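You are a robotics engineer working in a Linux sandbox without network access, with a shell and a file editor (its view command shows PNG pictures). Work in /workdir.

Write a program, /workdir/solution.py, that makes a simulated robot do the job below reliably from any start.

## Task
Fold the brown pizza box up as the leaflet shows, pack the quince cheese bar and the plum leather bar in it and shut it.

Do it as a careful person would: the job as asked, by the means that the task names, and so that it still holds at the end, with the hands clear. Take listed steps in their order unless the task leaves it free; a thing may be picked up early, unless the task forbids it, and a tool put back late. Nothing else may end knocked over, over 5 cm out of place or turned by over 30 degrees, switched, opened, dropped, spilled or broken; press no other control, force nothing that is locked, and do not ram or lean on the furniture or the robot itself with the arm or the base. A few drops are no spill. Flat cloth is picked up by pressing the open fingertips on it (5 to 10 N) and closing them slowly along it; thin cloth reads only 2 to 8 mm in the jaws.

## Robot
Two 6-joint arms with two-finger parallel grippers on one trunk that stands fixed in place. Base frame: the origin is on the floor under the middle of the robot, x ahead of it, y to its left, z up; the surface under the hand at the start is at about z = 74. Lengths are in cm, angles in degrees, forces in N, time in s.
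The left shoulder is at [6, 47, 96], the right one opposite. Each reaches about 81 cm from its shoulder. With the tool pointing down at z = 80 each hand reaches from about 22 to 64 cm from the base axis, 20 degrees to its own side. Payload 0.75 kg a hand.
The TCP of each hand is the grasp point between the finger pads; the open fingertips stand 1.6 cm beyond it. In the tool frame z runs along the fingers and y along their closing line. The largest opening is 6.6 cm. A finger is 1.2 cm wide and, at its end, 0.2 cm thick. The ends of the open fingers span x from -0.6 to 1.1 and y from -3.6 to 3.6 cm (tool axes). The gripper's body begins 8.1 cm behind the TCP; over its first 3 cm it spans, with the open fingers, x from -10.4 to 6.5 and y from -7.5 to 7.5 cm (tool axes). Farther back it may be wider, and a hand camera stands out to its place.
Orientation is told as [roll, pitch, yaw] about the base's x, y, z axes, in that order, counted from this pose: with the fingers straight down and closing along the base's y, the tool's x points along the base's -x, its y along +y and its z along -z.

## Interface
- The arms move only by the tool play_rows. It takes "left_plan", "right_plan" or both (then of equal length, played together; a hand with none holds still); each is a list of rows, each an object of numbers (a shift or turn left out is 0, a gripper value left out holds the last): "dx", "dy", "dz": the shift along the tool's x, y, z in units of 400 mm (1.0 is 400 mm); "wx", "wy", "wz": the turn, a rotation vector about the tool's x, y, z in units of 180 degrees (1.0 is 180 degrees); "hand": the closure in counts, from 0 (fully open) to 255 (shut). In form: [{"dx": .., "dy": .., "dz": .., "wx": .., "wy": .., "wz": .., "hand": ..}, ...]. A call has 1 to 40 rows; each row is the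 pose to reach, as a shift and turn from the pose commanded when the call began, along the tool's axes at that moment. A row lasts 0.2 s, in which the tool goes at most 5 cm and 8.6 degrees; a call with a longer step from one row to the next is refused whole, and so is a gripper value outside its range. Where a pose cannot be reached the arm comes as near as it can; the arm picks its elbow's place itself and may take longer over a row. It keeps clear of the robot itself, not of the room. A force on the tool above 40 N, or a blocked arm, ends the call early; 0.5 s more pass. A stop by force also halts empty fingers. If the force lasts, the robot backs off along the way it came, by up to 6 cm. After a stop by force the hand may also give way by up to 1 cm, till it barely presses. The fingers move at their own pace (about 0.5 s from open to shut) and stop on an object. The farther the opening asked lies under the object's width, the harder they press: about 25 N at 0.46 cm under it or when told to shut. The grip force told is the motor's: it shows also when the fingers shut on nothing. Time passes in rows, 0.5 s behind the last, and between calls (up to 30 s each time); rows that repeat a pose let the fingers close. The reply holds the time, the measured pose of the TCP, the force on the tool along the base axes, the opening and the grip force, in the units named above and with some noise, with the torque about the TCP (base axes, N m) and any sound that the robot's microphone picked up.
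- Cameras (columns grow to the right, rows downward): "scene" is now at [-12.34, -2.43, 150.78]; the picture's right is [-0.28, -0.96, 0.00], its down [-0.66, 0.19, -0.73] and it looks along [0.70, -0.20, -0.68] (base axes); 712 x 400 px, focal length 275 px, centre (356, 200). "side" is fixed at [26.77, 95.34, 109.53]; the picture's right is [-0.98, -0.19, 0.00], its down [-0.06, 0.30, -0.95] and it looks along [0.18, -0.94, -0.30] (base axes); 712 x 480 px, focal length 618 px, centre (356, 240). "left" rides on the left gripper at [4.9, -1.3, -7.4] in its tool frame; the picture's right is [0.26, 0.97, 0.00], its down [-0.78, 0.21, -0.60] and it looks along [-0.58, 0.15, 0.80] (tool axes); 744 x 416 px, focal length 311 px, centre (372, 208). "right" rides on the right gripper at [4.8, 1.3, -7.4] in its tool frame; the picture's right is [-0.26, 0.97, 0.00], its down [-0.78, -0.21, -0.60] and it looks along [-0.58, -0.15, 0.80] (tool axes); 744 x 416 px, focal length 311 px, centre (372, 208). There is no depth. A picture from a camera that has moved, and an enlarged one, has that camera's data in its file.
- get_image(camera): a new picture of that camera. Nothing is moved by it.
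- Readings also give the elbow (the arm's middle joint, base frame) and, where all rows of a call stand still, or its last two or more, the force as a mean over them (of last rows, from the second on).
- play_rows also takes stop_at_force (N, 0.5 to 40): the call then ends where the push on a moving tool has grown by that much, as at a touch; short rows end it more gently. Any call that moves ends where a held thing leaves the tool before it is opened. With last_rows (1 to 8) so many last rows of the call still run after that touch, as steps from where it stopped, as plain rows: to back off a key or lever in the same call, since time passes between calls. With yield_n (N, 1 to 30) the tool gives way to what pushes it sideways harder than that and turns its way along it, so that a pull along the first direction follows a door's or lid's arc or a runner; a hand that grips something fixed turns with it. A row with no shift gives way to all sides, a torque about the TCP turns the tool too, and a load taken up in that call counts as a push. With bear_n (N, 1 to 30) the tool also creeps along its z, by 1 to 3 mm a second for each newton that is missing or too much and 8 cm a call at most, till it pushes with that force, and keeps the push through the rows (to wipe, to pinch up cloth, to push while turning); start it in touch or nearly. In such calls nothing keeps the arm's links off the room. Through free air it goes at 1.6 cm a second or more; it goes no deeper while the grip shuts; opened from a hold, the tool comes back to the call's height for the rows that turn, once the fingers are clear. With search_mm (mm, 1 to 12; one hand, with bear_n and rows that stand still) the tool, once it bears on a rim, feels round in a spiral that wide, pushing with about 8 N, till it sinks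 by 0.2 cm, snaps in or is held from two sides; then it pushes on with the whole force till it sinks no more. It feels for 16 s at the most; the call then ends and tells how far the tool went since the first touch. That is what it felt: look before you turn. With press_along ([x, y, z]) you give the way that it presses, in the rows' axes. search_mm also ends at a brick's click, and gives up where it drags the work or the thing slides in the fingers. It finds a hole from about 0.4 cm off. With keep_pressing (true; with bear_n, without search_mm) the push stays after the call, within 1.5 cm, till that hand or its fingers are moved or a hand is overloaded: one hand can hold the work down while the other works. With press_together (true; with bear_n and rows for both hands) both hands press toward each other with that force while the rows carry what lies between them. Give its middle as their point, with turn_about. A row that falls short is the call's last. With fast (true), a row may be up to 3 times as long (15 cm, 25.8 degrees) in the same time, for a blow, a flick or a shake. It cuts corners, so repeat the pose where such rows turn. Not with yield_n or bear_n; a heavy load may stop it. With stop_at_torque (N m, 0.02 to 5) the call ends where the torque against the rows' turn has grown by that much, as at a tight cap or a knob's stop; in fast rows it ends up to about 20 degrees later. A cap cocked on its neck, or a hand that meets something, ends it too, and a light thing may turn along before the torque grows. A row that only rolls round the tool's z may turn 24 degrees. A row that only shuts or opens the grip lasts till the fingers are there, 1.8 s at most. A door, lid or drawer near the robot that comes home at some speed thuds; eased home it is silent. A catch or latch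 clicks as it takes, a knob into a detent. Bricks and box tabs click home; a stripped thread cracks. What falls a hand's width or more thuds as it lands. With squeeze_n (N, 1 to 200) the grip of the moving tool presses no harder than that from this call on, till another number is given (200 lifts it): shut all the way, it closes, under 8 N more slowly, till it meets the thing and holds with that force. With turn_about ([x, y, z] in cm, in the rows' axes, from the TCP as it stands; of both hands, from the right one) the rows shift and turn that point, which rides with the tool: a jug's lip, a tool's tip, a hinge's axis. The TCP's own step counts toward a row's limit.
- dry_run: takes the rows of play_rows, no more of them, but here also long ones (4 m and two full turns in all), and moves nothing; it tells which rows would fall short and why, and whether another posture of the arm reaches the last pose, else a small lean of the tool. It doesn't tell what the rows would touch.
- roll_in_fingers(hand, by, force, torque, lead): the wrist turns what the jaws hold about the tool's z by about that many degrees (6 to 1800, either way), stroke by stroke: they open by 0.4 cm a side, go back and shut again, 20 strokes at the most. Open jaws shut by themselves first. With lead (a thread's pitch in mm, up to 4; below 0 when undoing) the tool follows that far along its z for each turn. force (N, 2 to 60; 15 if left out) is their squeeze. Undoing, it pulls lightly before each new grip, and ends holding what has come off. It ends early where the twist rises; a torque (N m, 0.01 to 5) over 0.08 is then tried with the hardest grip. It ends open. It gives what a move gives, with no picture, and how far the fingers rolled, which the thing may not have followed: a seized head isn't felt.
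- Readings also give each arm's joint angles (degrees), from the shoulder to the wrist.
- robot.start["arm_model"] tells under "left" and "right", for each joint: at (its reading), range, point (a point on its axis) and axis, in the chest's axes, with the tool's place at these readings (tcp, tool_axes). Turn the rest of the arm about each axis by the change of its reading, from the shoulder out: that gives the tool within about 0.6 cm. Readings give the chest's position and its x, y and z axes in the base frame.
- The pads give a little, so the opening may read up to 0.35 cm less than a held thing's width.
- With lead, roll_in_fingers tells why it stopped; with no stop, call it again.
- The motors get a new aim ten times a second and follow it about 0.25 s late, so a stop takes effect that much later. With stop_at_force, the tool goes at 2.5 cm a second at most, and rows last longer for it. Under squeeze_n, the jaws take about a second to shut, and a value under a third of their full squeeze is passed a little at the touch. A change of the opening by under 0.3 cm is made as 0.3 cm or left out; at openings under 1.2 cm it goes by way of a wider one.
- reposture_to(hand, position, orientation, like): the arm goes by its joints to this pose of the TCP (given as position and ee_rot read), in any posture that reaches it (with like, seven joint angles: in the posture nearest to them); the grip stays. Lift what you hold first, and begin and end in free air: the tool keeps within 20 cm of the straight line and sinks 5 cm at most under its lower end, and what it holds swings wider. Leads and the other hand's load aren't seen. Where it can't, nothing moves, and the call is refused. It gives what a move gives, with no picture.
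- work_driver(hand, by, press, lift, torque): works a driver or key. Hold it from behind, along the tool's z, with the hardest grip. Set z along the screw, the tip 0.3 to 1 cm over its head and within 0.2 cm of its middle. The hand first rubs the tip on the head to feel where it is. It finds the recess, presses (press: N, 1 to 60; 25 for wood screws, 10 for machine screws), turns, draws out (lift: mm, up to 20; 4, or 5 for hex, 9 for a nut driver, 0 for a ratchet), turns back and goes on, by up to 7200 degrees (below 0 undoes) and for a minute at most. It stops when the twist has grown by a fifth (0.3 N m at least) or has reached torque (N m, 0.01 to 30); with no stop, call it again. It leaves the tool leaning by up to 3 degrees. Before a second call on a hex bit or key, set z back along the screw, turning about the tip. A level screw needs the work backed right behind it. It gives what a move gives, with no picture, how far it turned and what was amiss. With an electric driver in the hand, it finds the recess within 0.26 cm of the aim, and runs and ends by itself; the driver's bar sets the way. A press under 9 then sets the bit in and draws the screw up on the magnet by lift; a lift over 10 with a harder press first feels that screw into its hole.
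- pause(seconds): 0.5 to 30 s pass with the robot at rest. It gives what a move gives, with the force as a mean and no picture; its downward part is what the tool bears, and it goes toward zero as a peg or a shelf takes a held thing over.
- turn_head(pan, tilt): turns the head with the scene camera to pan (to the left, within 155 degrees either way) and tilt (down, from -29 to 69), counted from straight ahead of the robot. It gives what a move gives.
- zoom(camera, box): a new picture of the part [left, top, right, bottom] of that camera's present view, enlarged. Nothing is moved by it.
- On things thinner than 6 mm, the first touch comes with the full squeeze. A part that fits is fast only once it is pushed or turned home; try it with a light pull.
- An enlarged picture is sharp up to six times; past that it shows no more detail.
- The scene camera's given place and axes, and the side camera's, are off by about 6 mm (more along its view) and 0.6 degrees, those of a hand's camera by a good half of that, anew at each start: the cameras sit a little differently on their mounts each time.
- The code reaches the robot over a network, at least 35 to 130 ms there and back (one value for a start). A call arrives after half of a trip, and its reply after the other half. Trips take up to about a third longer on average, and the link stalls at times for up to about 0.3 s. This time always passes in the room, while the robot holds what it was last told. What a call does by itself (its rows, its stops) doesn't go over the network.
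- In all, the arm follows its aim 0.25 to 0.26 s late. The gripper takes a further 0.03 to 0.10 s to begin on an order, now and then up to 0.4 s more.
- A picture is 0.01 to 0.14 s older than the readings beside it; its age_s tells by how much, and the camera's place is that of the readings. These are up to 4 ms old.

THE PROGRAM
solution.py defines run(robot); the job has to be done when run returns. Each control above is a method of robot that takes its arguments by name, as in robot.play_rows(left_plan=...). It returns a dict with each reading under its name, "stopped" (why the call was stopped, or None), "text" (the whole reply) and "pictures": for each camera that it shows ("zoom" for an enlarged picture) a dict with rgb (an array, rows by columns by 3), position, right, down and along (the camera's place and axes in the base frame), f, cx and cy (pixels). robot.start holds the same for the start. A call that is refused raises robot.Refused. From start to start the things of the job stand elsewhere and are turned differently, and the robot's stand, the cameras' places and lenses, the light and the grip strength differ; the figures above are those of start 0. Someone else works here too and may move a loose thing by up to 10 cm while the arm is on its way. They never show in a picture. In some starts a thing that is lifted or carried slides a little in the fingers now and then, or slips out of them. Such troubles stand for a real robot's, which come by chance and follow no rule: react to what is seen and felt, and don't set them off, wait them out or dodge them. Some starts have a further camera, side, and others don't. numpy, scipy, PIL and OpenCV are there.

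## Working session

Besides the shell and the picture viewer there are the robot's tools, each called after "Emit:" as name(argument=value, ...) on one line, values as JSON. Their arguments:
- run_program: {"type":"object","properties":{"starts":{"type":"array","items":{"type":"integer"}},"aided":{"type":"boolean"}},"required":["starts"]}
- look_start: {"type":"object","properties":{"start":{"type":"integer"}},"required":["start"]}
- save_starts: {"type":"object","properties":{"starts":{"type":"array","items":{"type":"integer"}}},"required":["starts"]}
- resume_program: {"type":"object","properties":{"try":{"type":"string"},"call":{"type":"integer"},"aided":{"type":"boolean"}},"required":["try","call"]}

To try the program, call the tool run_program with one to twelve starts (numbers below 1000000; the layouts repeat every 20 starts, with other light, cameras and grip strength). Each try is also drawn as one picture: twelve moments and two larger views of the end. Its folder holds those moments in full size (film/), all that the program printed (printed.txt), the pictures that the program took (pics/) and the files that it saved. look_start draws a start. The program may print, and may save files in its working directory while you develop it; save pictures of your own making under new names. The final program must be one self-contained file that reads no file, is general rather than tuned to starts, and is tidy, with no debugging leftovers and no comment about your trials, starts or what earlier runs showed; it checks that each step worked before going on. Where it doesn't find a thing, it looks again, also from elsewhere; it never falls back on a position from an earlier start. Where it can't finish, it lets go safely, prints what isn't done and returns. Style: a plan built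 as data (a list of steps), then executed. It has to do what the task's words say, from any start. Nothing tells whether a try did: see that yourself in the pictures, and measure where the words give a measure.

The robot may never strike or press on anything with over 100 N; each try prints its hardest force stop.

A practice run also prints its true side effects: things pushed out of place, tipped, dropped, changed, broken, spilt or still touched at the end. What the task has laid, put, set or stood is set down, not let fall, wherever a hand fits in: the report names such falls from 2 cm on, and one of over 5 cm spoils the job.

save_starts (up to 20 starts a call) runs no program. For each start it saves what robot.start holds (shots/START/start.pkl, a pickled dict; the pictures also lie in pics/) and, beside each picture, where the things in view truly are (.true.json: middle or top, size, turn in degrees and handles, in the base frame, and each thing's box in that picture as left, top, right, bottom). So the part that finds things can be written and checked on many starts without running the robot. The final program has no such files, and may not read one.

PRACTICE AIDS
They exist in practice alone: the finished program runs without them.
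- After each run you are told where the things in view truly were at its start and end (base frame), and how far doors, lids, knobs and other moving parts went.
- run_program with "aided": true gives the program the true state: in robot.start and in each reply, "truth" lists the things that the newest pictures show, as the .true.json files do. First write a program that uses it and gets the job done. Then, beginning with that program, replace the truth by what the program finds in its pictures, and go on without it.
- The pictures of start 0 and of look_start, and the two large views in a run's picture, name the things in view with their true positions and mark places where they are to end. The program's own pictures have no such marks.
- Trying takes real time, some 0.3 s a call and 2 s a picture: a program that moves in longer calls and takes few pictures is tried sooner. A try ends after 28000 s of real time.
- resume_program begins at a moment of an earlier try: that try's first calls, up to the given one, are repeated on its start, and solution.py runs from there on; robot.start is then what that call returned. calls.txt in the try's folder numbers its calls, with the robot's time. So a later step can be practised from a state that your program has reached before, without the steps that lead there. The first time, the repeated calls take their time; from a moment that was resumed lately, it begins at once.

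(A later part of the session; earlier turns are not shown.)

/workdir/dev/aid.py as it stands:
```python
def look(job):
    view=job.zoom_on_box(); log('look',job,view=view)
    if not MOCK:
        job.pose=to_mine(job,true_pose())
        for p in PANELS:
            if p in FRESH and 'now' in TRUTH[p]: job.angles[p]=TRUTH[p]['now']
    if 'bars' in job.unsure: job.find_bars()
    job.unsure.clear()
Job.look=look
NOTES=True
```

```bash
cd /workdir; ls; ls dev; wc -l dev/core.py dev/see.py dev/job.py dev/dbg.py dev/aid.py; cat dev/mk.sh; cat dev/core.py
```

```text
__pycache__
dev
dev_059
pics
runs
shots
solution.py
start0
tmp
aid.py
an1.py
an2.py
an3.py
an4.py
an5.py
an6.py
an7.py
an8.py
core.py
dbg.py
draw.py
e1.py
e2.py
e3.py
e4.py
e5.py
ed.py
ev.py
feas.py
guard.py
guard2.py
job.py
kin.py
lay.py
ld.py
lib0.py
mk.sh
mock.py
mont.py
o.sh
rect.py
see.py
t_bar.py
t_hand.py
t_look.py
vis0.py
x1.py
x2.py
x3.py
x4.py
x5.py
x6.py
x7.py
y1.py
y2.py
y3.py
  596 dev/core.py
  169 dev/see.py
  804 dev/job.py
   82 dev/dbg.py
   10 dev/aid.py
 1661 total
#!/bin/sh
# mk.sh extra [state.pkl] [python line]
cd /workdir
cat dev/core.py dev/see.py dev/job.py dev/dbg.py dev/$1.py > solution.py
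if [ -n "$2" ]; then echo "STATE='$(base64 -w0 $2)'" >> solution.py; fi
if [ -n "$3" ]; then echo "$3" >> solution.py; fi
python3 -m py_compile solution.py
import re
from collections import Counter, namedtuple
from contextlib import suppress
from itertools import product

import cv2
import numpy as np
from scipy.optimize import least_squares
from scipy.spatial.transform import Rotation

# ---------------------------------------------------------------- geometry
X, Y, Z = np.eye(3)
TABLE = 74.0
CARD = 0.3
DOWN = np.diag([-1.0, 1.0, -1.0])
TIP = np.array([0.4, 0.0, 1.6])
HALF_OPEN = 3.27


class Failed(Exception):
    """A step that could not be done."""


def vec(*a):
    return np.array(a, float)


def unit(a):
    return a / np.linalg.norm(a)


def turn(rotvec):
    return Rotation.from_rotvec(np.radians(rotvec)).as_matrix()


def rot(axis, degrees):
    return turn(np.asarray(axis, float) * degrees)


def rotvec(matrix):
    return np.degrees(Rotation.from_matrix(matrix).as_rotvec())


def wrap(degrees):
    return (degrees + 180.0) % 360.0 - 180.0


def sind(degrees):
    return np.sin(np.radians(degrees))


def cosd(degrees):
    return np.cos(np.radians(degrees))


def lean(azimuth, tilt, roll=0.0):
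    """Tool axes with the fingers tilted toward an azimuth; at roll 0 they close across the tilt."""
    return rot(Z, azimuth) @ rot(Y, -tilt) @ rot(Z, roll) @ DOWN


# ---------------------------------------------------------------- one arm
UPPER, FORE, HAND = np.hypot(30, 6), 30.0, 20.0
ELBOW_SET = np.degrees(np.arctan2(6, 30))
LOW = vec(-175, -104, 2, -175, -105, -175)
HIGH = vec(175, 70, 178, 175, 126, 175)
FLANGE = np.array([[0, 0, 1.0], [0, 1, 0], [-1, 0, 0]])
DROOP = vec(0, 0.155, 0.10, 0.4, 0.4, 0)
RUB_LOAD = vec(0, 0.095, 0.095, 0, 0, 0)
RUB_IDLE = vec(0.12, 0, 0, 0.15, 0.15, 0.15)
STIFFNESS = vec(0.75, 4.6, 4.0, 0.18, 0.65, 0.18)
FREE = np.zeros(6)


class Arm:
    """Kinematics of one arm, with what was measured of its joint errors and friction."""

    def __init__(self, name):
        self.name = name
        self.side = 1.0 if name == "right" else -1.0
        self.shoulder = vec(6, -47 * self.side, 96)
        self.offset, self.flex = np.zeros(6), np.zeros(6)
        self.way, self.trim = np.zeros(6), np.zeros(6)
        self.aim, self.push, self.drive, self.sent = None, FREE, None, None
        self.mount, self.camera, self.lost = None, None, False

    def links(self, q):
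        axes = rot(Z, self.side * q[0])
        elbow = self.shoulder + axes @ rot(Y, q[1] + ELBOW_SET) @ Z * UPPER
        axes = axes @ rot(Y, q[1] + q[2] - 90)
        wrist = elbow + axes @ X * FORE
        axes = axes @ rot(X, self.side * q[3]) @ rot(Y, q[4]) @ rot(X, self.side * q[5])
        return elbow, wrist, wrist + axes @ X * HAND, axes @ FLANGE

    def forward(self, q):
        return self.links(q)[2:]

    def inverse(self, tcp, axes, near=None):
        d = tcp - axes[:, 2] * HAND - self.shoulder
        far = np.linalg.norm(d)
        if far > UPPER + FORE - 0.05:
            return None
        azimuth = np.degrees(np.arctan2(d[1], d[0]))
        rise = np.degrees(np.arcsin(d[2] / far))
        a = np.degrees(np.arccos((UPPER ** 2 + far ** 2 - FORE ** 2) / (2 * UPPER * far)))
        c = np.degrees(np.arccos((FORE ** 2 + far ** 2 - UPPER ** 2) / (2 * FORE * far)))
        lift, pitch = 90 - rise - a - ELBOW_SET, c - rise
        wrist = (rot(Z, azimuth) @ rot(Y, pitch)).T @ axes @ FLANGE.T
        r, b, t = Rotation.from_matrix(wrist).as_euler("XYX", degrees=True)
        s = self.side
        both = [vec(s * azimuth, lift, pitch + 90 - lift, s * r, b, s * t),
                vec(s * azimuth, lift, pitch + 90 - lift, wrap(s * r + 180), -b, wrap(s * t + 180))]
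        return both[0] if near is None else min(both, key=lambda q: np.abs(q - near).sum())

    def load(self, q):
        """Gravity torque on each joint, in N m."""
        elbow, wrist, _, axes = self.links(q)
        out = vec(cosd(self.side * q[0]), sind(self.side * q[0]), 0)
        hand = wrist + axes[:, 2] * 7 - axes[:, 0] * 0.7
        masses = [(self.shoulder * 0.3 + elbow * 0.7, 0.8), ((elbow + wrist) / 2, 0.75), (hand, 0.95)]
        twist = np.cross(hand - wrist, -Z) * 0.95
        along = unit(wrist - elbow)
        return 0.0981 * vec(0, sum(m * (c - self.shoulder) @ out for c, m in masses),
                            sum(m * (c - elbow) @ out for c, m in masses[1:]), self.side * twist @ along,
                            twist @ rot(along, self.side * q[3]) @ np.cross(Z, out), 0)

    def true_joints(self, motors):
        return motors + self.offset + self.flex * self.load(motors)

    def motors_for(self, joints):
        return joints - self.offset - self.flex * self.load(joints - self.offset)

    def tip_of(self, motors):
        tcp, axes = self.forward(self.true_joints(motors))
        return tcp + axes @ TIP, axes

    def motors_at(self, tip, axes, near=None):
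        q = self.inverse(tip - axes @ TIP, axes, near)
        if q is None or margin(self.motors_for(q)) < 1:
            raise Failed(f"the {self.name} hand does not reach {np.round(tip, 1)}")
        return self.motors_for(q)

    def view(self, motors):
        return mounted(self.camera, *self.forward(self.true_joints(motors)))

    def give(self, q, push):
        """How far the soft joints must be sent beyond their place for the tip to bear a force and a torque."""
        if not push.any():
            return FREE
        tip, axes = self.tip_of(q)
        moved = [self.tip_of(q + e) for e in np.eye(6) * 0.1]
        work = [push[:3] @ (t - tip) / 100 + push[3:] @ np.radians(rotvec(a @ axes.T)) for t, a in moved]
        return np.array(work) / np.radians(0.1) / STIFFNESS

    def order(self, motors, push):
        """The pose to command so that the motors, against weight and friction, come to these angles."""
        drive = motors + self.give(motors, push)
        self.way = np.where(np.abs(drive - self.drive) > 0.02, np.sign(drive - self.drive), self.way)
        self.aim, self.push, self.drive = motors, push, drive
        load = self.load(motors)
        return self.forward(drive + self.trim - DROOP * load + self.way * (RUB_LOAD * np.abs(load) + RUB_IDLE))

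    def restart(self, sent, motors):
        self.sent, self.aim, self.drive, self.push, self.trim = sent, motors, motors, FREE, np.zeros(6)


def margin(q):
    return -99.0 if q is None else min((q - LOW).min(), (HIGH - q).min())


# ---------------------------------------------------------------- both arms
def plan_rows(start, poses):
    """Poses (tcp, axes, closure) as the rows that the robot takes."""
    tcp0, axes0 = start
    rows = []
    for tcp, axes, closure in poses:
        row = dict(zip(("dx", "dy", "dz", "wx", "wy", "wz"), np.r_[axes0.T @ (tcp - tcp0) / 40, rotvec(axes0.T @ axes) / 180].tolist()))
        rows.append(row if closure is None else dict(row, hand=float(closure)))
    return rows


def in_steps(starts, orders):
    """The same poses for each hand, with more between them wherever a step is too long for a row."""
    out, last = {name: [] for name in orders}, dict(starts)
    for poses in zip(*orders.values()):
        steps = {name: (tcp - last[name][0], rotvec(last[name][1].T @ axes), grip) for name, (tcp, axes, grip) in zip(orders, poses)}
        n = int(max(max(np.linalg.norm(shift) / 4.8, np.linalg.norm(swing) / 8.3) for shift, swing, _ in steps.values())) + 1
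        for name, (shift, swing, grip) in steps.items():
            out[name] += [(last[name][0] + shift * t, last[name][1] @ turn(swing * t), grip) for t in np.arange(1, n + 1) / n]
            last[name] = out[name][-1]
    return out


class Hands:
    """Moves the fingertips through true poses: a way is a list of (tip, axes, closure), with a push if they bear on something."""

    def __init__(self, robot):
        self.robot, self.reply, self.clicks = robot, robot.start, 0
        self.arms = {name: Arm(name) for name in ("left", "right")}
        for name, arm in self.arms.items():
            self.resume(name)
            view, (tcp, axes) = robot.start["pictures"][name], self.read(name)
            arm.mount = arm.camera = placed(view, axes.T @ (view["position"] - tcp), axes.T @ axes_of(view))

    def call(self, control, **arguments):
        reply = getattr(self.robot, control)(**arguments)
        if "left_position" in reply:
            self.reply = reply
        self.clicks += reply["text"].count("click")
        return reply

    def read(self, name):
        axes = Rotation.from_euler("xyz", self.reply[name + "_ee_rot"], degrees=True).as_matrix() @ DOWN
        return vec(*self.reply[name + "_position"]), axes

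    def opening(self, name):
        return self.reply[name + "_opening"]

    def motors(self, name):
        told = np.delete(self.reply[name + "_joint angles"], 2)
        q = self.arms[name].inverse(*self.read(name), told)
        return told if q is None or np.abs(q - told).max() > 3 else q

    def tip(self, name):
        return self.arms[name].tip_of(self.motors(name))

    def goal(self, name):
        return self.arms[name].tip_of(self.arms[name].aim)

    def resume(self, name):
        self.arms[name].restart(self.read(name), self.motors(name))
        self.arms[name].lost = True

    def command(self, name, tcp, axes, like):
        """Commands a pose outright, whatever a stop has made of the last command."""
        angles = Rotation.from_matrix(axes @ DOWN.T).as_euler("xyz", degrees=True)
        self.call("reposture_to", hand=name, position=tcp.tolist(), orientation=angles.tolist(),
                  like=np.insert(like, 2, 0).tolist())
        self.arms[name].sent, self.arms[name].lost = (tcp, axes), False

    def reposture(self, name, tip, axes):
        arm = self.arms[name]
        q = arm.motors_at(tip, axes)
        self.command(name, *arm.forward(q), q)
        arm.restart(arm.sent, self.motors(name))

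    def straight(self, name, way, pace=3.5, spin=6.0):
        """Motor angles, row by row, for straight moves of the tip."""
        arm, (tip0, axes0), rows = self.arms[name], self.goal(name), []
        q, push0 = arm.aim, arm.push
        for tip, axes, closure, *push in way:
            axes, push = axes0 if axes is None else axes, push[0] if push else FREE
            swing = rotvec(axes0.T @ axes)
            n = int(np.ceil(max(1, np.linalg.norm(tip - tip0) / pace, np.linalg.norm(swing) / spin,
                                np.linalg.norm((push - push0)[:3]) / 4) - 1e-6))
            for t in np.arange(1, n + 1) / n:
                q = arm.motors_at(tip0 + (tip - tip0) * t, axes0 @ turn(swing * t), q)
                rows.append((q, closure, push0 + (push - push0) * t))
            tip0, axes0, push0 = tip, axes, push
        return rows

    def curved(self, name, tip, axes, closure):
        """Motor angles, row by row, for a move by the joints through free air that sinks no lower than its ends."""
        arm, rows = self.arms[name], []
        q0, q1, floor = arm.aim, arm.motors_at(tip, axes), min(tip[2], self.goal(name)[0][2])
        arm.trim = np.zeros(6)
        poses = [arm.forward(q0 + (q1 - q0) * t) for t in np.linspace(0, 1, 9)]
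        n = int(np.ceil(8 * max(max(np.linalg.norm(b[0] - a[0]) / 3.4, np.linalg.norm(rotvec(a[1].T @ b[1])) / 6.5)
                                for a, b in zip(poses, poses[1:])) + 1e-6))
        for t in np.arange(1, n + 1) / n:
            q = q0 + (q1 - q0) * t
            tcp, turned = arm.forward(q)
            raised = arm.inverse(tcp + Z * max(0.0, floor - arm.tip_of(q)[0][2]), turned, q)
            rows.append((raised if margin(raised) > 1 else q, closure, FREE))
        return rows

    def play(self, rows, **options):
        """Plays rows of motor angles for one hand or both."""
        n = max(len(r) for r in rows.values())
        orders = {name: [self.arms[name].order(q, push) + (closure,) for q, closure, push in r + r[-1:] * (n - len(r))]
                  for name, r in rows.items()}
        while orders[next(iter(rows))]:
            orders = in_steps({name: self.arms[name].sent for name in rows}, orders)
            plans = {name + "_plan": plan_rows(self.arms[name].sent, orders[name][:40]) for name in rows}
            reply = self.call("play_rows", **plans, **options)
            slipped = re.search(r"row (\d+).*left the tool", reply["stopped"] or "")
            if not slipped and (reply["stopped"] or "short by" in reply["text"]):
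                for name in rows:
                    self.resume(name)
                raise Failed(reply["stopped"] or "a hand fell short of its place")
            for name in rows:
                done = int(slipped[1]) if slipped else 40
                self.arms[name].sent = orders[name][:done][-1][:2]
                if slipped:
                    self.command(name, *self.arms[name].sent, self.motors(name))
                orders[name] = orders[name][done:]

    def move(self, name, *way, pace=3.5, spin=6.0, **options):
        self.play({name: self.straight(name, way, pace, spin)}, **options)

    def swing(self, **goals):
        self.play({name: self.curved(name, *goal) for name, goal in goals.items()})

    def settle(self, *names, within=0.08, rounds=4):
        """Nudges the joints of free hands till the readings agree with the aim."""
        for _ in range(rounds):
            rows = {}
            for name in names:
                arm = self.arms[name]
                if np.linalg.norm(self.tip(name)[0] - self.goal(name)[0]) > within:
                    miss = arm.aim - self.motors(name)
                    large = np.abs(miss) > vec(0.04, 0.04, 0.05, 0.15, 0.1, 0.4)
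                    arm.trim = arm.trim + np.clip(miss, -1.5, 1.5) * large
                    arm.way = np.where(large, np.sign(miss), arm.way)
                    rows[name] = [(arm.aim, None, arm.push)]
            if not rows:
                return
            self.play(rows)

    def picture(self, camera):
        view = self.call("get_image", camera=camera)["pictures"][camera]
        return dict(self.arms[camera].view(self.motors(camera)), rgb=view["rgb"]) if camera in self.arms else view


# ---------------------------------------------------------------- cameras
def project(view, points):
    d = np.asarray(points, float) - view["position"]
    depth = np.maximum(d @ view["along"], 1e-3)
    return np.stack([view["cx"] + view["f"] * (d @ view["right"]) / depth,
                     view["cy"] + view["f"] * (d @ view["down"]) / depth], -1)


def axes_of(view):
    return np.stack([view["right"], view["down"], view["along"]], 1)


def placed(view, position, axes):
    return dict(view, position=position, right=axes[:, 0], down=axes[:, 1], along=axes[:, 2])


def mounted(mount, tcp, axes):
    return placed(mount, tcp + axes @ mount["position"], axes @ axes_of(mount))


def shifted(view, x):
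    return placed(view, view["position"] + x[:3], turn(x[3:6]) @ axes_of(view))


def sample(image, pixels):
    pixels = np.clip(pixels - 0.5, -1e4, 1e4).astype(np.float32)
    return cv2.remap(image, pixels[..., 0], pixels[..., 1], cv2.INTER_LINEAR)


def in_view(view, points, border=4):
    q = project(view, points)
    high, wide = view["rgb"].shape[:2]
    return ((points - view["position"]) @ view["along"] > 2) & (q > border).all(-1) & (q < (wide - border, high - border)).all(-1)


def across(view, points, tangents, outward):
    """Where edge points show in a picture, and the outward normals of the edges there."""
    q = project(view, points)
    t = project(view, points + 0.05 * tangents) - q
    n = np.stack([t[:, 1], -t[:, 0]], 1) / (np.linalg.norm(t, axis=1)[:, None] + 1e-9)
    return q, n * np.sign(((project(view, points + 0.05 * outward) - q) * n).sum(1))[:, None]


def warmth(rgb):
    """Red less blue: positive on the card, negative on the table."""
    soft = cv2.GaussianBlur(rgb.astype(np.float32), (0, 0), 0.7)
    return soft[..., 0] - soft[..., 2]


def brightness(rgb):
    return cv2.GaussianBlur(rgb.astype(np.float32).mean(2), (0, 0), 0.7)


def robust_step(residual, x, prior, scale):
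    """A few Gauss-Newton steps with outliers weighted down; gives the solution and its information."""
    for _ in range(3):
        r = residual(x)
        jac = np.stack([(residual(x + e * 1e-3) - r) / 1e-3 for e in np.eye(len(x))], 1)
        w = 0.25 / (scale ** 2 + r ** 2)
        info = jac.T @ (jac * w[:, None]) + np.diag(prior ** -2.0)
        x = x - np.linalg.solve(info, jac.T @ (w * r) + x / prior ** 2)
    return x, info


# ---------------------------------------------------------------- the box
# Its frame: u across it, away from the robot; v from the front wall toward the lid.
SIDES, ENDS = {1: "far ", -1: "near "}, {-1: "front ear", 1: "back ear"}


def mirrored(half):
    return half + [(-u, v) for u, v in half[::-1]]


def panels():
    """Each panel's parent, a point and the direction of its crease, and its outline when it lies flat."""
    table = {"base": (None, (0, 0), X, mirrored([(8.15, -8.65), (8.15, 8.65)])),
             "front wall": ("base", (0, -8.65), -X, mirrored([(8.15, -14.47), (8.15, -8.65)])),
             "wall top": ("front wall", (0, -14.47), -X, mirrored([(7.85, -15.14), (7.85, -14.47)])),
             "inner wall": ("wall top", (0, -15.14), -X, mirrored([(7.55, -20.7), (7.85, -15.14)])),
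             "back wall": ("base", (0, 8.65), X, mirrored([(8.15, 8.65), (8.15, 14.48)])),
             "lid": ("back wall", (0, 14.48), X, mirrored([(7.7, 14.48), (7.7, 30.65)])),
             "lid flap": ("lid", (0, 30.65), X, mirrored([(7.2, 30.65), (6.0, 35.65)]))}
    for s, side in SIDES.items():
        def flipped(corners, end=1):
            return [(s * u, end * v) for u, v in corners[::s * end]]

        table[side + "side"] = ("base", (s * 8.15, 0), -s * Y, flipped([(8.15, -8.32), (13.95, -8.32), (13.95, 8.32), (8.15, 8.32)]))
        for end, ear in ENDS.items():
            table[side + ear] = (side + "side", (0, end * 8.32), end * X,
                                 flipped([(8.45, 8.32), (13.75, 8.32), (13.75, 12.2), (12.75, 14.2), (8.45, 14.2)], end))
        table[side + "lid wing"] = ("lid", (s * 7.7, 0), -s * Y, flipped(
            [(7.7, 15.1), (8.6, 15.3), (9.7, 15.95), (10.6, 16.95), (11.45, 18.2), (12.6, 20.4), (12.6, 28.1), (7.7, 29.9)]))
        table[side + "tab"] = ("inner wall", (0, 0), X, flipped([(2.9, -21.02), (6.0, -21.02), (6.15, -20.7), (2.75, -20.7)]))
    return {name: (parent, vec(*at, CARD / 2), axis, np.array(corners, float)) for name, (parent, at, axis, corners) in table.items()}


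PANELS = panels()


def rims():
    """Points along every panel's edges, on both faces: panel, place, direction and outward normal."""
    rows = []
    for k, (_, _, _, corners) in enumerate(PANELS.values()):
        for a, b in zip(corners, np.roll(corners, -1, 0)):
            length = np.linalg.norm(b - a)
            t = (b - a) / length
            for s in np.linspace(0.3, length - 0.3, int(length * 2)) if length > 1 else ():
                rows += [(k, *(a + t * s), z, *t, 0, t[1], -t[0], 0) for z in (0.02, CARD - 0.02)]
    rows = np.array(rows)
    return rows[:, 0].astype(int), rows[:, 1:4], rows[:, 4:7], rows[:, 7:]


RIM_PANEL, RIM_POINT, RIM_ALONG, RIM_OUT = rims()


def frame(pose):
    """Origin and axes of the box for a pose (x, y, yaw)."""
    return vec(pose[0], pose[1], TABLE), rot(Z, pose[2])


def placements(pose, angles):
    """For each panel, the shift and turn that take it from the flat blank to where it is."""
    out = {None: frame(pose)}
    for name, (parent, at, axis, _) in PANELS.items():
        origin, axes = out[parent]
        turned = axes @ rot(axis, angles[name]) if angles.get(name) else axes
        out[name] = origin + (axes - turned) @ at, turned
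    return np.array([out[name][0] for name in PANELS]), np.array([out[name][1] for name in PANELS])


def rim_points(placement, chosen):
    origins, axes = (part[RIM_PANEL[chosen]] for part in placement)
    return origins + np.einsum("nij,nj->ni", axes, RIM_POINT[chosen])


def depth_of_card(view, placement, pixels):
    """How far along its view the camera meets the box at these pixels; infinite where it doesn't."""
    rays = np.c_[(pixels - (view["cx"], view["cy"])) / view["f"], np.ones(len(pixels))] @ axes_of(view).T
    depth = np.full(len(pixels), np.inf)
    for origin, axes, (_, _, _, corners) in zip(*placement, PANELS.values()):
        edges = np.roll(corners, -1, 0) - corners
        normals = np.r_[np.c_[edges[:, 1], -edges[:, 0], 0 * edges[:, 0]], [Z, -Z]]
        room = np.r_[(normals[:-2, :2] * corners).sum(1), CARD, 0] - normals @ axes.T @ (view["position"] - origin)
        rate = rays @ axes @ normals.T + 1e-12
        enter, leave = np.where(rate < 0, room / rate, 0).max(1), np.where(rate > 0, room / rate, np.inf).min(1)
        depth = np.where(enter < leave, np.minimum(depth, enter), depth)
    return depth


def silhouette(view, placement):
    """The rim points that border on what lies behind the box, with their pixels and outward normals."""
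    points = rim_points(placement, slice(None))
    chosen = np.flatnonzero(in_view(view, points))
    points = points[chosen]
    q = project(view, points)
    t = project(view, points + 0.05 * np.einsum("nij,nj->ni", placement[1][RIM_PANEL[chosen]], RIM_ALONG[chosen])) - q
    n = np.c_[t[:, 1], -t[:, 0]] / (np.linalg.norm(t, axis=1)[:, None] + 1e-9)
    step = n * (view["f"] / ((points - view["position"]) @ view["along"]))[:, None]
    bare = [np.isinf(depth_of_card(view, placement, q + step * far)) for far in (0.05, 0.5, -0.05, -0.5)]
    sign = (bare[0] & bare[1]) * 1.0 - (bare[2] & bare[3])
    return chosen[sign != 0], q[sign != 0], (n * sign[:, None])[sign != 0]


def fit_outline(view, pose, angles, camera_prior, pose_prior, reaches, loose=()):
    """Fits the camera's error, the box's pose and the angles of loose panels to the card's outline in a picture."""
    warm, x = warmth(view["rgb"]), np.zeros(9 + len(loose))
    prior = np.r_[camera_prior, pose_prior, [8.0] * len(loose)]

    def box(y):
        return placements(pose + y[6:9], dict(angles, **{name: angles.get(name, 0) + a for name, a in zip(loose, y[9:])}))

    for reach in reaches:
        chosen, q, n = silhouette(shifted(view, x), box(x))
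        if len(chosen) < 10:
            return x, np.diag(prior ** -2.0), 0
        s = np.arange(-reach - 5, reach + 6)
        line = sample(warm, q[:, None] + n[:, None] * s[None, :, None])
        k = np.arange(5, len(s) - 6)
        edge = (line[:, k] > 0) & (line[:, k + 1] <= 0) & (line[:, k - 5] > 12) & (line[:, k + 5] < -10)
        d = np.where(edge, s[k] + line[:, k] / np.maximum(line[:, k] - line[:, k + 1], 1e-3), 1e3)
        d = d[np.arange(len(d)), np.abs(d).argmin(1)]
        found = d < 900
        chosen, n, target = chosen[found], n[found], (q + n * d[:, None])[found]

        def residual(y):
            return ((project(shifted(view, y), rim_points(box(y), chosen)) - target) * n).sum(1)

        x, info = robust_step(residual, x, prior, max(reach / 5, 0.6))
    return x, info, int((np.abs(residual(x)) < 1.5).sum())


def search_blank(view):
    """The pose at which the blank's shape best covers what is card-coloured on the table."""
    xs, ys = np.arange(-15.0, 100.0, 0.5), np.arange(-60.0, 85.0, 0.5)
    grid = np.stack(np.meshgrid(xs, ys, [TABLE], indexing="ij"), -1)[:, :, 0]
    card = np.clip(sample(warmth(view["rgb"]), project(view, grid)) / 25, -1, 1)
    best = (-1.0, None)
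    for yaw in range(-180, 180, 3):
        inside = np.zeros((161, 161), np.uint8)
        for *_, corners in PANELS.values():
            cv2.fillPoly(inside, [np.round((corners @ rot(Z, yaw)[:2, :2].T)[:, ::-1] * 2 + 80).astype(np.int32)], 1)
        rim = cv2.dilate(inside, np.ones((9, 9), np.uint8)) - inside
        score = cv2.matchTemplate(card, (inside / inside.sum() - rim / rim.sum()).astype(np.float32), cv2.TM_CCORR) / 2
        i, j = np.unravel_index(score.argmax(), score.shape)
        if score[i, j] > best[0]:
            best = score[i, j], vec(xs[i + 80], ys[j + 80], yaw)
    return best[1], best[0]


# ---------------------------------------------------------------- calibration
def finger_edges():
    """Points on the outline of the open fingers as their own camera sees it, in the tool frame."""
    points, tangents, outward = [], [], []
    for s in (1, -1):
        for d in np.linspace(0.3, 2.7, 12):
            points += [(0.892 + 0.207 * d, s * (HALF_OPEN + 0.17 + 0.418 * d), 1.6 - d),
                       (-0.095 - 0.338 * d, s * (HALF_OPEN + 0.088 * d), 1.6 - d)]
            tangents += [(0.207, s * 0.418, -1), (-0.338, s * 0.088, -1)]
            outward += [(1, 0, 0), (0, -s, 0)]
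        for x in np.linspace(0.1, 0.7, 8):
            points.append((x, s * HALF_OPEN, 1.6))
            tangents.append((1, 0, 0))
            outward.append((0, -s, 0))
    return np.array(points), np.array(tangents, float), np.array(outward, float)


def fit_mount(mount, pictures):
    """Fits how a hand's camera sits on its mount to the dark outline of the fingers."""
    light = np.percentile([brightness(p["rgb"]) for p in pictures], 70, axis=0).astype(np.float32)
    logs, (points, tangents, outward), tries = np.log(light + 15), finger_edges(), []
    q0, n0 = across(mount, points, tangents, outward)
    steps = np.arange(-1.3, 1.31, 0.1)
    shifts = np.stack(np.meshgrid(steps, steps, steps[::3]), -1).reshape(-1, 3) @ axes_of(mount).T
    q = project(mount, points[None] - shifts[:, None])
    contrast = np.clip(sample(logs, q + 3 * n0) - sample(logs, q - 3 * n0), -0.5, 0.5).mean(1)
    x = np.r_[shifts[contrast.argmax()], 0, 0, 0]
    for reach in (7, 5, 3, 3):
        q, n = across(shifted(mount, x), points, tangents, outward)
        s = np.arange(-reach, reach + 0.1, 0.25)[None, :, None]
        rise = sample(light, q[:, None] + n[:, None] * (s + 0.75)) - sample(light, q[:, None] + n[:, None] * (s - 0.75))
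        target, clear = q + n * s[0, rise.argmax(1)], rise.max(1) > 8
        x, info = robust_step(lambda y: ((project(shifted(mount, y), points) - target) * n).sum(1) * clear,
                              x, vec(0.4, 0.4, 0.4, 0.35, 0.35, 0.35), 0.5)
    return x, info


def fit_arms(arms, sights, mounts, pose):
    """Fits joint errors, camera mounts and the blank's pose to where the hands' cameras saw themselves."""
    spread = np.r_[[1.5, 1.5, 1.5, 3, 3, 3], [1e-3, 0.3, 0.3, 1, 1, 1e-3], [0.4] * 6]
    origin0, axes0 = frame(pose)

    def unpack(y):
        for i, arm in enumerate(arms.values()):
            x = y[18 * i:18 * i + 18] * spread
            arm.offset, arm.flex, arm.camera = x[:6], x[6:12], shifted(arm.mount, mounts[arm.name][0] + x[12:])
        return pose + y[36:] * vec(1.2, 1.2, 0.8)

    def misses(y):
        origin, axes = frame(unpack(y))
        out = []
        for name, motors, seen, _ in sights:
            view, back = arms[name].view(motors), axes0 @ axes.T
            out.append(np.r_[origin0 + back @ (view["position"] - origin) - seen["position"], rotvec(back @ axes_of(view) @ axes_of(seen).T)])
        return out

    def residual(y):
        terms = [s[3] @ m for s, m in zip(sights, misses(y))]
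        for i, name in enumerate(arms):
            terms += [y[18 * i:18 * i + 12], np.linalg.cholesky(mounts[name][1]).T @ (y[18 * i + 12:18 * i + 18] * 0.4)]
        return np.concatenate(terms + [y[36:]])

    y = least_squares(residual, np.zeros(39), loss="soft_l1", max_nfev=15).x
    return unpack(y), np.array(misses(y))
```

```bash
cd /workdir; cat dev/see.py; cat dev/dbg.py dev/aid.py
```

```text
# ---------------------------------------------------------------- the table and the bars
BAR_LONG, BAR_WIDE, BAR_HIGH = 9.5, 4.6, 1.7
QUINCE, PLUM = "quince cheese bar", "plum leather bar"
# The mix of red, green and blue in which each bar stands out, and the level that parts it from all else.
BAR_HUES = {QUINCE: (vec(0, 1, -1), 0.15), PLUM: (vec(0.5, -1, 0.5), 0.06)}
MAP_FROM, MAP_CELL, MAP_SIZE = vec(15, -60), 0.5, (130, 260)


def chroma(rgb):
    soft = cv2.GaussianBlur(rgb.astype(np.float32), (0, 0), 0.7)
    return soft / (soft.sum(2, keepdims=True) + 20)


def ground(corner, cell, size, high=0.0):
    """A grid of points on a level."""
    steps = [corner[k] + cell * np.arange(size[k]) for k in (0, 1)]
    return np.stack(np.meshgrid(*steps, [TABLE + high], indexing="ij"), -1)[:, :, 0]


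def oblong(place, long, wide):
    return place[:2] + np.array([(1, 1), (-1, 1), (-1, -1), (1, -1)]) * (long / 2, wide / 2) @ rot(Z, place[2])[:2, :2].T


def drawn(outlines, corner=MAP_FROM, cell=MAP_CELL, size=MAP_SIZE):
    """The cells of a grid that lie in any of these outlines."""
    cells = np.zeros(size, np.uint8)
    for outline in outlines:
        cv2.fillPoly(cells, [np.round((outline[:, :2] - corner)[:, ::-1] / cell * 16).astype(np.int32)], 1, shift=4)
    return cells > 0


def distance_to(cells):
    return cv2.distanceTransform((~cells).astype(np.uint8), cv2.DIST_L2, 5) * MAP_CELL


def on_map(values, points):
    i, j = np.clip(np.round((points[:, :2] - MAP_FROM) / MAP_CELL).astype(int), 0, np.subtract(MAP_SIZE, 1)).T
    return values[i, j]


def panel_outlines(pose, angles):
    return [origin + np.c_[corners, 0 * corners[:, 0]] @ axes.T
            for origin, axes, (*_, corners) in zip(*placements(pose, angles), PANELS.values())]


def map_table(view, known):
    """Which cells of the map are table, and how far each is from what stands on it; the known outlines count as table."""
    pixels, beside = project(view, ground(MAP_FROM, MAP_CELL, MAP_SIZE)), distance_to(drawn(known))
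    blue, light = sample(chroma(view["rgb"]) @ (Z - X).astype(np.float32), pixels), sample(brightness(view["rgb"]), pixels)
    ring = (beside > 2) & (beside < 6)
    table = ((blue > np.median(blue[ring]) - 0.055) & (light > 0.55 * np.median(light[ring]))) | (beside < 2)
    table = cv2.morphologyEx(table.astype(np.uint8), cv2.MORPH_OPEN, np.ones((5, 5), np.uint8))
    table = cv2.morphologyEx(table, cv2.MORPH_CLOSE, np.ones((3, 3), np.uint8))
    hull = cv2.fillConvexPoly(np.zeros_like(table), cv2.convexHull(cv2.findNonZero(table)), 1)
    standing = cv2.morphologyEx(hull - table, cv2.MORPH_OPEN, np.ones((13, 13), np.uint8)) > 0
    return table > 0, distance_to(standing) - distance_to(~standing)


def search_bar(view, name, middle, reach, cell):
    """The place (x, y, yaw) at which a bar's shape best covers its colour, and how well it does."""
    mix, level = BAR_HUES[name]
    half = int(7 / cell)
    size = 2 * (int(reach / cell) + half) + 1
    corner = middle[:2] - cell * (size // 2)
    grid = ground(corner, cell, (size, size), BAR_HIGH / 2)
    like = np.clip((sample(chroma(view["rgb"]), project(view, grid)) @ mix.astype(np.float32) - level) / 0.06 + 0.5, 0, 1) * in_view(view, grid)
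    best = (-1.0, None)
    for yaw in range(-90, 90, 3):
        bar, label, around = (drawn([oblong(vec(0, 0, yaw), *sizes)], -cell * half, cell, (2 * half + 1,) * 2)
                              for sizes in ((BAR_LONG, BAR_WIDE), (4, BAR_WIDE + 3), (BAR_LONG + 3, BAR_WIDE + 3)))
        ends, rim = bar & ~label, around & ~bar
        shape = (ends + 0.3 * (bar & label) - rim) / ends.sum()
        score = cv2.matchTemplate(like.astype(np.float32), shape.astype(np.float32), cv2.TM_CCORR)
        score = cv2.GaussianBlur(score, (0, 0), 0.25 / cell)
        i, j = np.unravel_index(score.argmax(), score.shape)
        if score[i, j] > best[0]:
            best = score[i, j], np.r_[grid[i + half, j + half, :2], yaw]
    return best[1], best[0]


# ---------------------------------------------------------------- the folds as a picture shows them
SLABS = [np.array([(u, v, z) for u, v in corners for z in (0, CARD)]) for *_, corners in PANELS.values()]
RANGES = {"side": (0, 100), "ear": (-45, 110), "wing": (0, 110), "flap": (0, 130), "wall": (0, 110), "top": (0, 110), "lid": (0, 100)}


def fluted_edges():
    """Which rim points lie on cut edges across the flutes; those show as dark dashed lines."""
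    beyond = (RIM_POINT + 0.12 * RIM_OUT)[:, :2].astype(np.float32)
    joined = [any(cv2.pointPolygonTest(corners.astype(np.float32), point.tolist(), False) > 0 for *_, corners in PANELS.values()) for point in beyond]
    return np.flatnonzero((np.abs(RIM_ALONG[:, 1]) > 0.6) & (RIM_POINT[:, 2] < CARD / 2) & ~np.array(joined))


FLUTED = fluted_edges()


class Evidence:
    """Tells how well a pose and a set of angles explain a picture: by what is card-coloured and by the dark cut edges."""

    def __init__(self, view):
        self.view, colours = view, chroma(view["rgb"])
        warm = colours[..., 0] - colours[..., 2]
        card, table = np.percentile(warm[warm > 0.02], 60), np.percentile(warm[warm < 0.02], 20)
        level = (2 * warm - card - table) / (card - table)
        self.card = (np.clip(2.5 * level - 0.9, 0, 1) - np.clip(-2.5 * level - 0.9, 0, 1)).astype(np.float32)
        light = np.log(brightness(view["rgb"]) + 10)
        lines = cv2.morphologyEx(light, cv2.MORPH_BLACKHAT, np.ones((9, 9), np.uint8))
        self.lines = cv2.GaussianBlur(np.clip(lines / 0.45, 0, 1), (0, 0), 1.0)

    def cover(self, placement):
        mask = np.zeros(self.card.shape, np.uint8)
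        for origin, axes, slab in zip(*placement, SLABS):
            corners = np.round((project(self.view, origin + slab @ axes.T) - 0.5) * 16).astype(np.int32)
            cv2.fillConvexPoly(mask, cv2.convexHull(corners), 1, shift=4)
        return mask

    def score(self, pose, angles):
        placement = placements(pose, angles)
        axes = placement[1][RIM_PANEL[FLUTED]]
        points = rim_points(placement, FLUTED) + axes[:, :, 2] * (CARD / 2 - 0.02)
        rays, pixels = points - self.view["position"], project(self.view, points)
        depth = rays @ self.view["along"]
        facing = -np.einsum("nij,nj,ni->n", axes, RIM_OUT[FLUTED], rays) / depth
        shown = np.flatnonzero((facing > 0.2) & in_view(self.view, points))
        shown = shown[depth_of_card(self.view, placement, pixels[shown]) > depth[shown] - 0.3]
        dark = sample(self.lines, pixels[None, shown])[0] if len(shown) else 0.0
        area = (depth.mean() / self.view["f"]) ** 2 * float(np.vdot(self.card, self.cover(placement)))
        return area + 0.6 * ((dark - 0.2) * np.minimum(facing[shown], 0.8)).sum()

    def locate(self, pose, angles, turns):
        """The pose, turned by one of these angles and shifted anywhere nearby, that best covers the card."""
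        card, best = cv2.copyMakeBorder(self.card[::4, ::4], *[30] * 4, cv2.BORDER_CONSTANT), (-np.inf, pose)
        middle = np.r_[pose[:2], TABLE]
        pixels_per_cm = (project(self.view, middle + np.array([X, Y])) - project(self.view, middle)).T
        for yaw in turns:
            turned = pose + (0, 0, yaw)
            score = cv2.matchTemplate(card, self.cover(placements(turned, angles))[::4, ::4].astype(np.float32), cv2.TM_CCORR)
            i, j = np.unravel_index(score.argmax(), score.shape)
            if score[i, j] > best[0]:
                best = score[i, j], turned + np.r_[np.linalg.solve(pixels_per_cm, 4 * vec(j - 30, i - 30)), 0]
        return best[1]

    def scan(self, pose, angles, part, choices):
        """The best of these angles for one panel; a slight pull keeps it where it was if the picture does not tell."""
        scores = np.array([self.score(pose, {**angles, part: a}) - 0.004 * abs(a - angles[part]) for a in choices])
        return float(choices[scores.argmax()])


def measure_box(view, pose, angles, unsure):
    """The box's pose and angles in a picture, from where they were expected; unsure panels are sought at any angle."""
    evidence, angles = Evidence(view), dict(angles)
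    parts = [part for part in PANELS if part in unsure]
    bent = [part for part in PANELS if part in unsure or abs(angles[part]) > 3]

    def refit(reaches):
        x, _, count = fit_outline(view, pose, angles, [1e-3] * 6, (2, 2, 4), reaches, bent)
        return pose + x[6:9], {**angles, **{part: angles[part] + a for part, a in zip(bent, x[9:])}}, count

    pose = evidence.locate(pose, angles, range(-14, 15, 2))
    pose, _, _ = refit((16, 8, 4))
    for _ in range(2):
        for part in parts:
            angles[part] = evidence.scan(pose, angles, part, np.arange(*RANGES[part.split()[-1]], 2.0))
        pose, _, count = refit((6, 3, 3))
    for part in bent:
        angles[part] = evidence.scan(pose, angles, part, angles[part] + np.arange(-8, 8.1, 1.0))
    pose, fitted, count = refit((3, 3))
    return pose, angles, count, fitted


import pickle, base64, sys
np.set_printoptions(precision=2, suppress=True, linewidth=200)
F0=lambda a:','.join(f'{x:.0f}' for x in a)
F1=lambda a:','.join(f'{x:.1f}' for x in a)
F2=lambda a:','.join(f'{x:.2f}' for x in a)
import builtins
def print(*a,**k):
    if MOCK: return builtins.print(*a,**k)
    with open('out.txt','a') as f: builtins.print(*a,file=f,**k)
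    if str(a[0]).startswith(('Could','Not done','ALL','The box','STOP')): builtins.print(f'[{NCALL[0]}]',' '.join(map(str,a))[:130])
TRUTH={}; NCALL=[0]; MOCK=False; LOG=[]; FRESH=set()
def _nm(n): return n.replace('brown pizza box ','').replace('left ','near ').replace('right ','far ')
def _truth(r):
    if 'truth' in r: TRUTH.update({_nm(t['name']):t for t in r['truth']}); FRESH.clear(); FRESH.update(_nm(t['name']) for t in r['truth'])
_call=Hands.call
def call(s,control,**k):
    r=_call(s,control,**k); NCALL[0]+=1; _truth(r)
    extra=[l for l in r['text'].split('\n') if l.strip() and not l.startswith(('stop','time_s','left_','right_','chest','head','left joints','right joints'))]
    if control in('play_rows','pause','reposture_to') and (extra or r['stopped']): print(f'  [{NCALL[0]}] TEXT',str(r['stopped'])[:50 if 'left the' in str(r['stopped']) else 100],*[e[:200] for e in extra])
    return r
Hands.call=call
AB=lambda n:''.join(w[0] for w in n.split()).upper().replace('FS','FaS')
def angles():
    b=TRUTH.get('brown pizza box')
    return '| '+' '.join(f"{AB(n)}={t['now']:.0f}" for n,t in sorted(TRUTH.items()) if abs(t.get('now',0))>2.5)+(f" @{F1(b['centre'][:2])} {b['yaw']:.0f} t{b['tilt']}" if b else '')
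def show(h,tag,*names):
    s=f'  [{NCALL[0]}] {tag}'
    for n in names: s+=f" {n[0]}:e {F1(h.tip(n)[0]-h.goal(n)[0])} F {F0(h.reply[n+'_ft_force'])} o{h.reply[n+'_opening']}"
    print(s,angles())
def true_pose():
    M={'brown pizza box':(0,0),'back wall':(0,11.57),'front wall':(0,-11.57),'inner wall':(0,-18.02),'near back ear':(-11.05,11.26),'near front ear':(-11.05,-11.26),'far back ear':(11.05,11.26),'far front ear':(11.05,-11.26),'near side':(-11.06,0),'far side':(11.06,0),'lid':(0,22.63),'wall top':(0,-14.81),'near lid wing':(-9.95,22.98),'far lid wing':(9.95,22.98)}
    T=TRUTH; n=[k for k in M if k in FRESH and T[k]['centre'][2]<74.25]; b=T['brown pizza box']
    if len(n)<3:
        if 'lid' in FRESH and T['lid']['centre'][2]<80: d=np.subtract(T['lid']['centre'],b['centre']); return vec(*b['centre'][:2],np.degrees(np.arctan2(-d[0],d[1])))
        return vec(*b['centre'][:2],b['yaw'])
    a=np.array([complex(*M[k]) for k in n]); b=np.array([complex(*T[k]['centre'][:2]) for k in n])
    r=((b-b.mean())*(a-a.mean()).conj()).sum(); r/=abs(r); c=b.mean()-r*a.mean()
    return vec(c.real,c.imag,np.degrees(np.angle(r)))
def to_mine(job,p):
    a,b=job.gauge
    return vec(*(b[:2]+rot(Z,b[2]-a[2])[:2,:2]@(vec(*p[:2])-a[:2])),p[2]+b[2]-a[2])
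def strip(o):
    if isinstance(o,dict) and not isinstance(o,Counter): return {k:(np.zeros(v.shape[:2]+(0,)) if k=='rgb' else strip(v)) for k,v in o.items()}
    if isinstance(o,(list,tuple)): return type(o)(strip(v) for v in o)
    return o
def log(kind,job,**more):
    LOG.append(strip(dict(kind=kind,n=NCALL[0],pose=job.pose,angles=dict(job.angles),unsure=set(job.unsure),truth=(to_mine(job,true_pose()),{p:TRUTH[p]['now'] for p in PANELS if p in TRUTH and 'now' in TRUTH[p]},set(FRESH)) if TRUTH and hasattr(job,'gauge') else None,**more)))
    if not MOCK: pickle.dump(LOG,open('log.pkl','wb'))
def mark(job,step):
    print(f'== [{NCALL[0]}] {step.what} t={job.hands.reply["time_s"]:.0f}',angles())
    st=dict(arms={n:strip(vars(a)) for n,a in job.hands.arms.items()},job=strip({k:v for k,v in vars(job).items() if k!='hands'}),n=NCALL[0],step=PLAN.index(step) if step is not CLEAR else getattr(job,'k',1)+1)
    if step is not CLEAR: job.k=st['step']
    for k in('table','room'):
        if st['job'][k] is not None: st['job'][k]=st['job'][k].astype(np.float16 if k=='room' else bool)
    import zlib
    if not MOCK: open(f'state_{NCALL[0]}.pkl','wb').write(zlib.compress(pickle.dumps(st)))
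    if step.what.startswith(STOP): print('STOP'); raise SystemExit
def note(job,name):
    if NOTES and not MOCK: log('hand',job,view=job.hands.picture(name),name=name)
def note_sight(job,name,x,count,spread): print('   ',name[0],count,F1(x[:6]),F2(np.sqrt(np.diag(spread))))
def note_fit(job,sights,mounts,misses):
    if TRUTH: job.gauge=(true_pose(),job.pose)
    print('  cal',len(sights),'pose',job.pose,true_pose() if TRUTH else '','rms',np.sqrt((misses**2).mean(0)),*[F1(a.offset) for a in job.hands.arms.values()]); log('cal',job,sights=sights,mounts=mounts)
def note_bar(job,name,place,score):
    t=TRUTH.get(name); print('  bar',name[0],F1(place),f'{score:.2f}','scene',F1(job.bars[name]),'true',F1(to_mine(job,(*t['centre'][:2],t['yaw']-90))) if t else '')
STOP=('-',); NOTES=False
_run=run
def run(robot):
    global Job,PLAN
    _truth(robot.start)
    try:
        if 'STATE' not in globals(): return _run(robot)
        import zlib
        st=pickle.loads(zlib.decompress(base64.b64decode(STATE))); job=Job(robot); vars(job).update(st['job']); NCALL[0]=st['n']
        if job.room is not None: job.room=job.room.astype(np.float32)
        for n,a in job.hands.arms.items(): vars(a).update(st['arms'][n])
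        for step in PLAN[st['step']:]:
            if not carry_out(job,step): print('Not done',step.what); return
        print('ALL DONE',angles())
    except SystemExit: pass
def look(job):
    view=job.zoom_on_box(); log('look',job,view=view)
    if not MOCK:
        job.pose=to_mine(job,true_pose())
        for p in PANELS:
            if p in FRESH and 'now' in TRUTH[p]: job.angles[p]=TRUTH[p]['now']
    if 'bars' in job.unsure: job.find_bars()
    job.unsure.clear()
Job.look=look
NOTES=True
```

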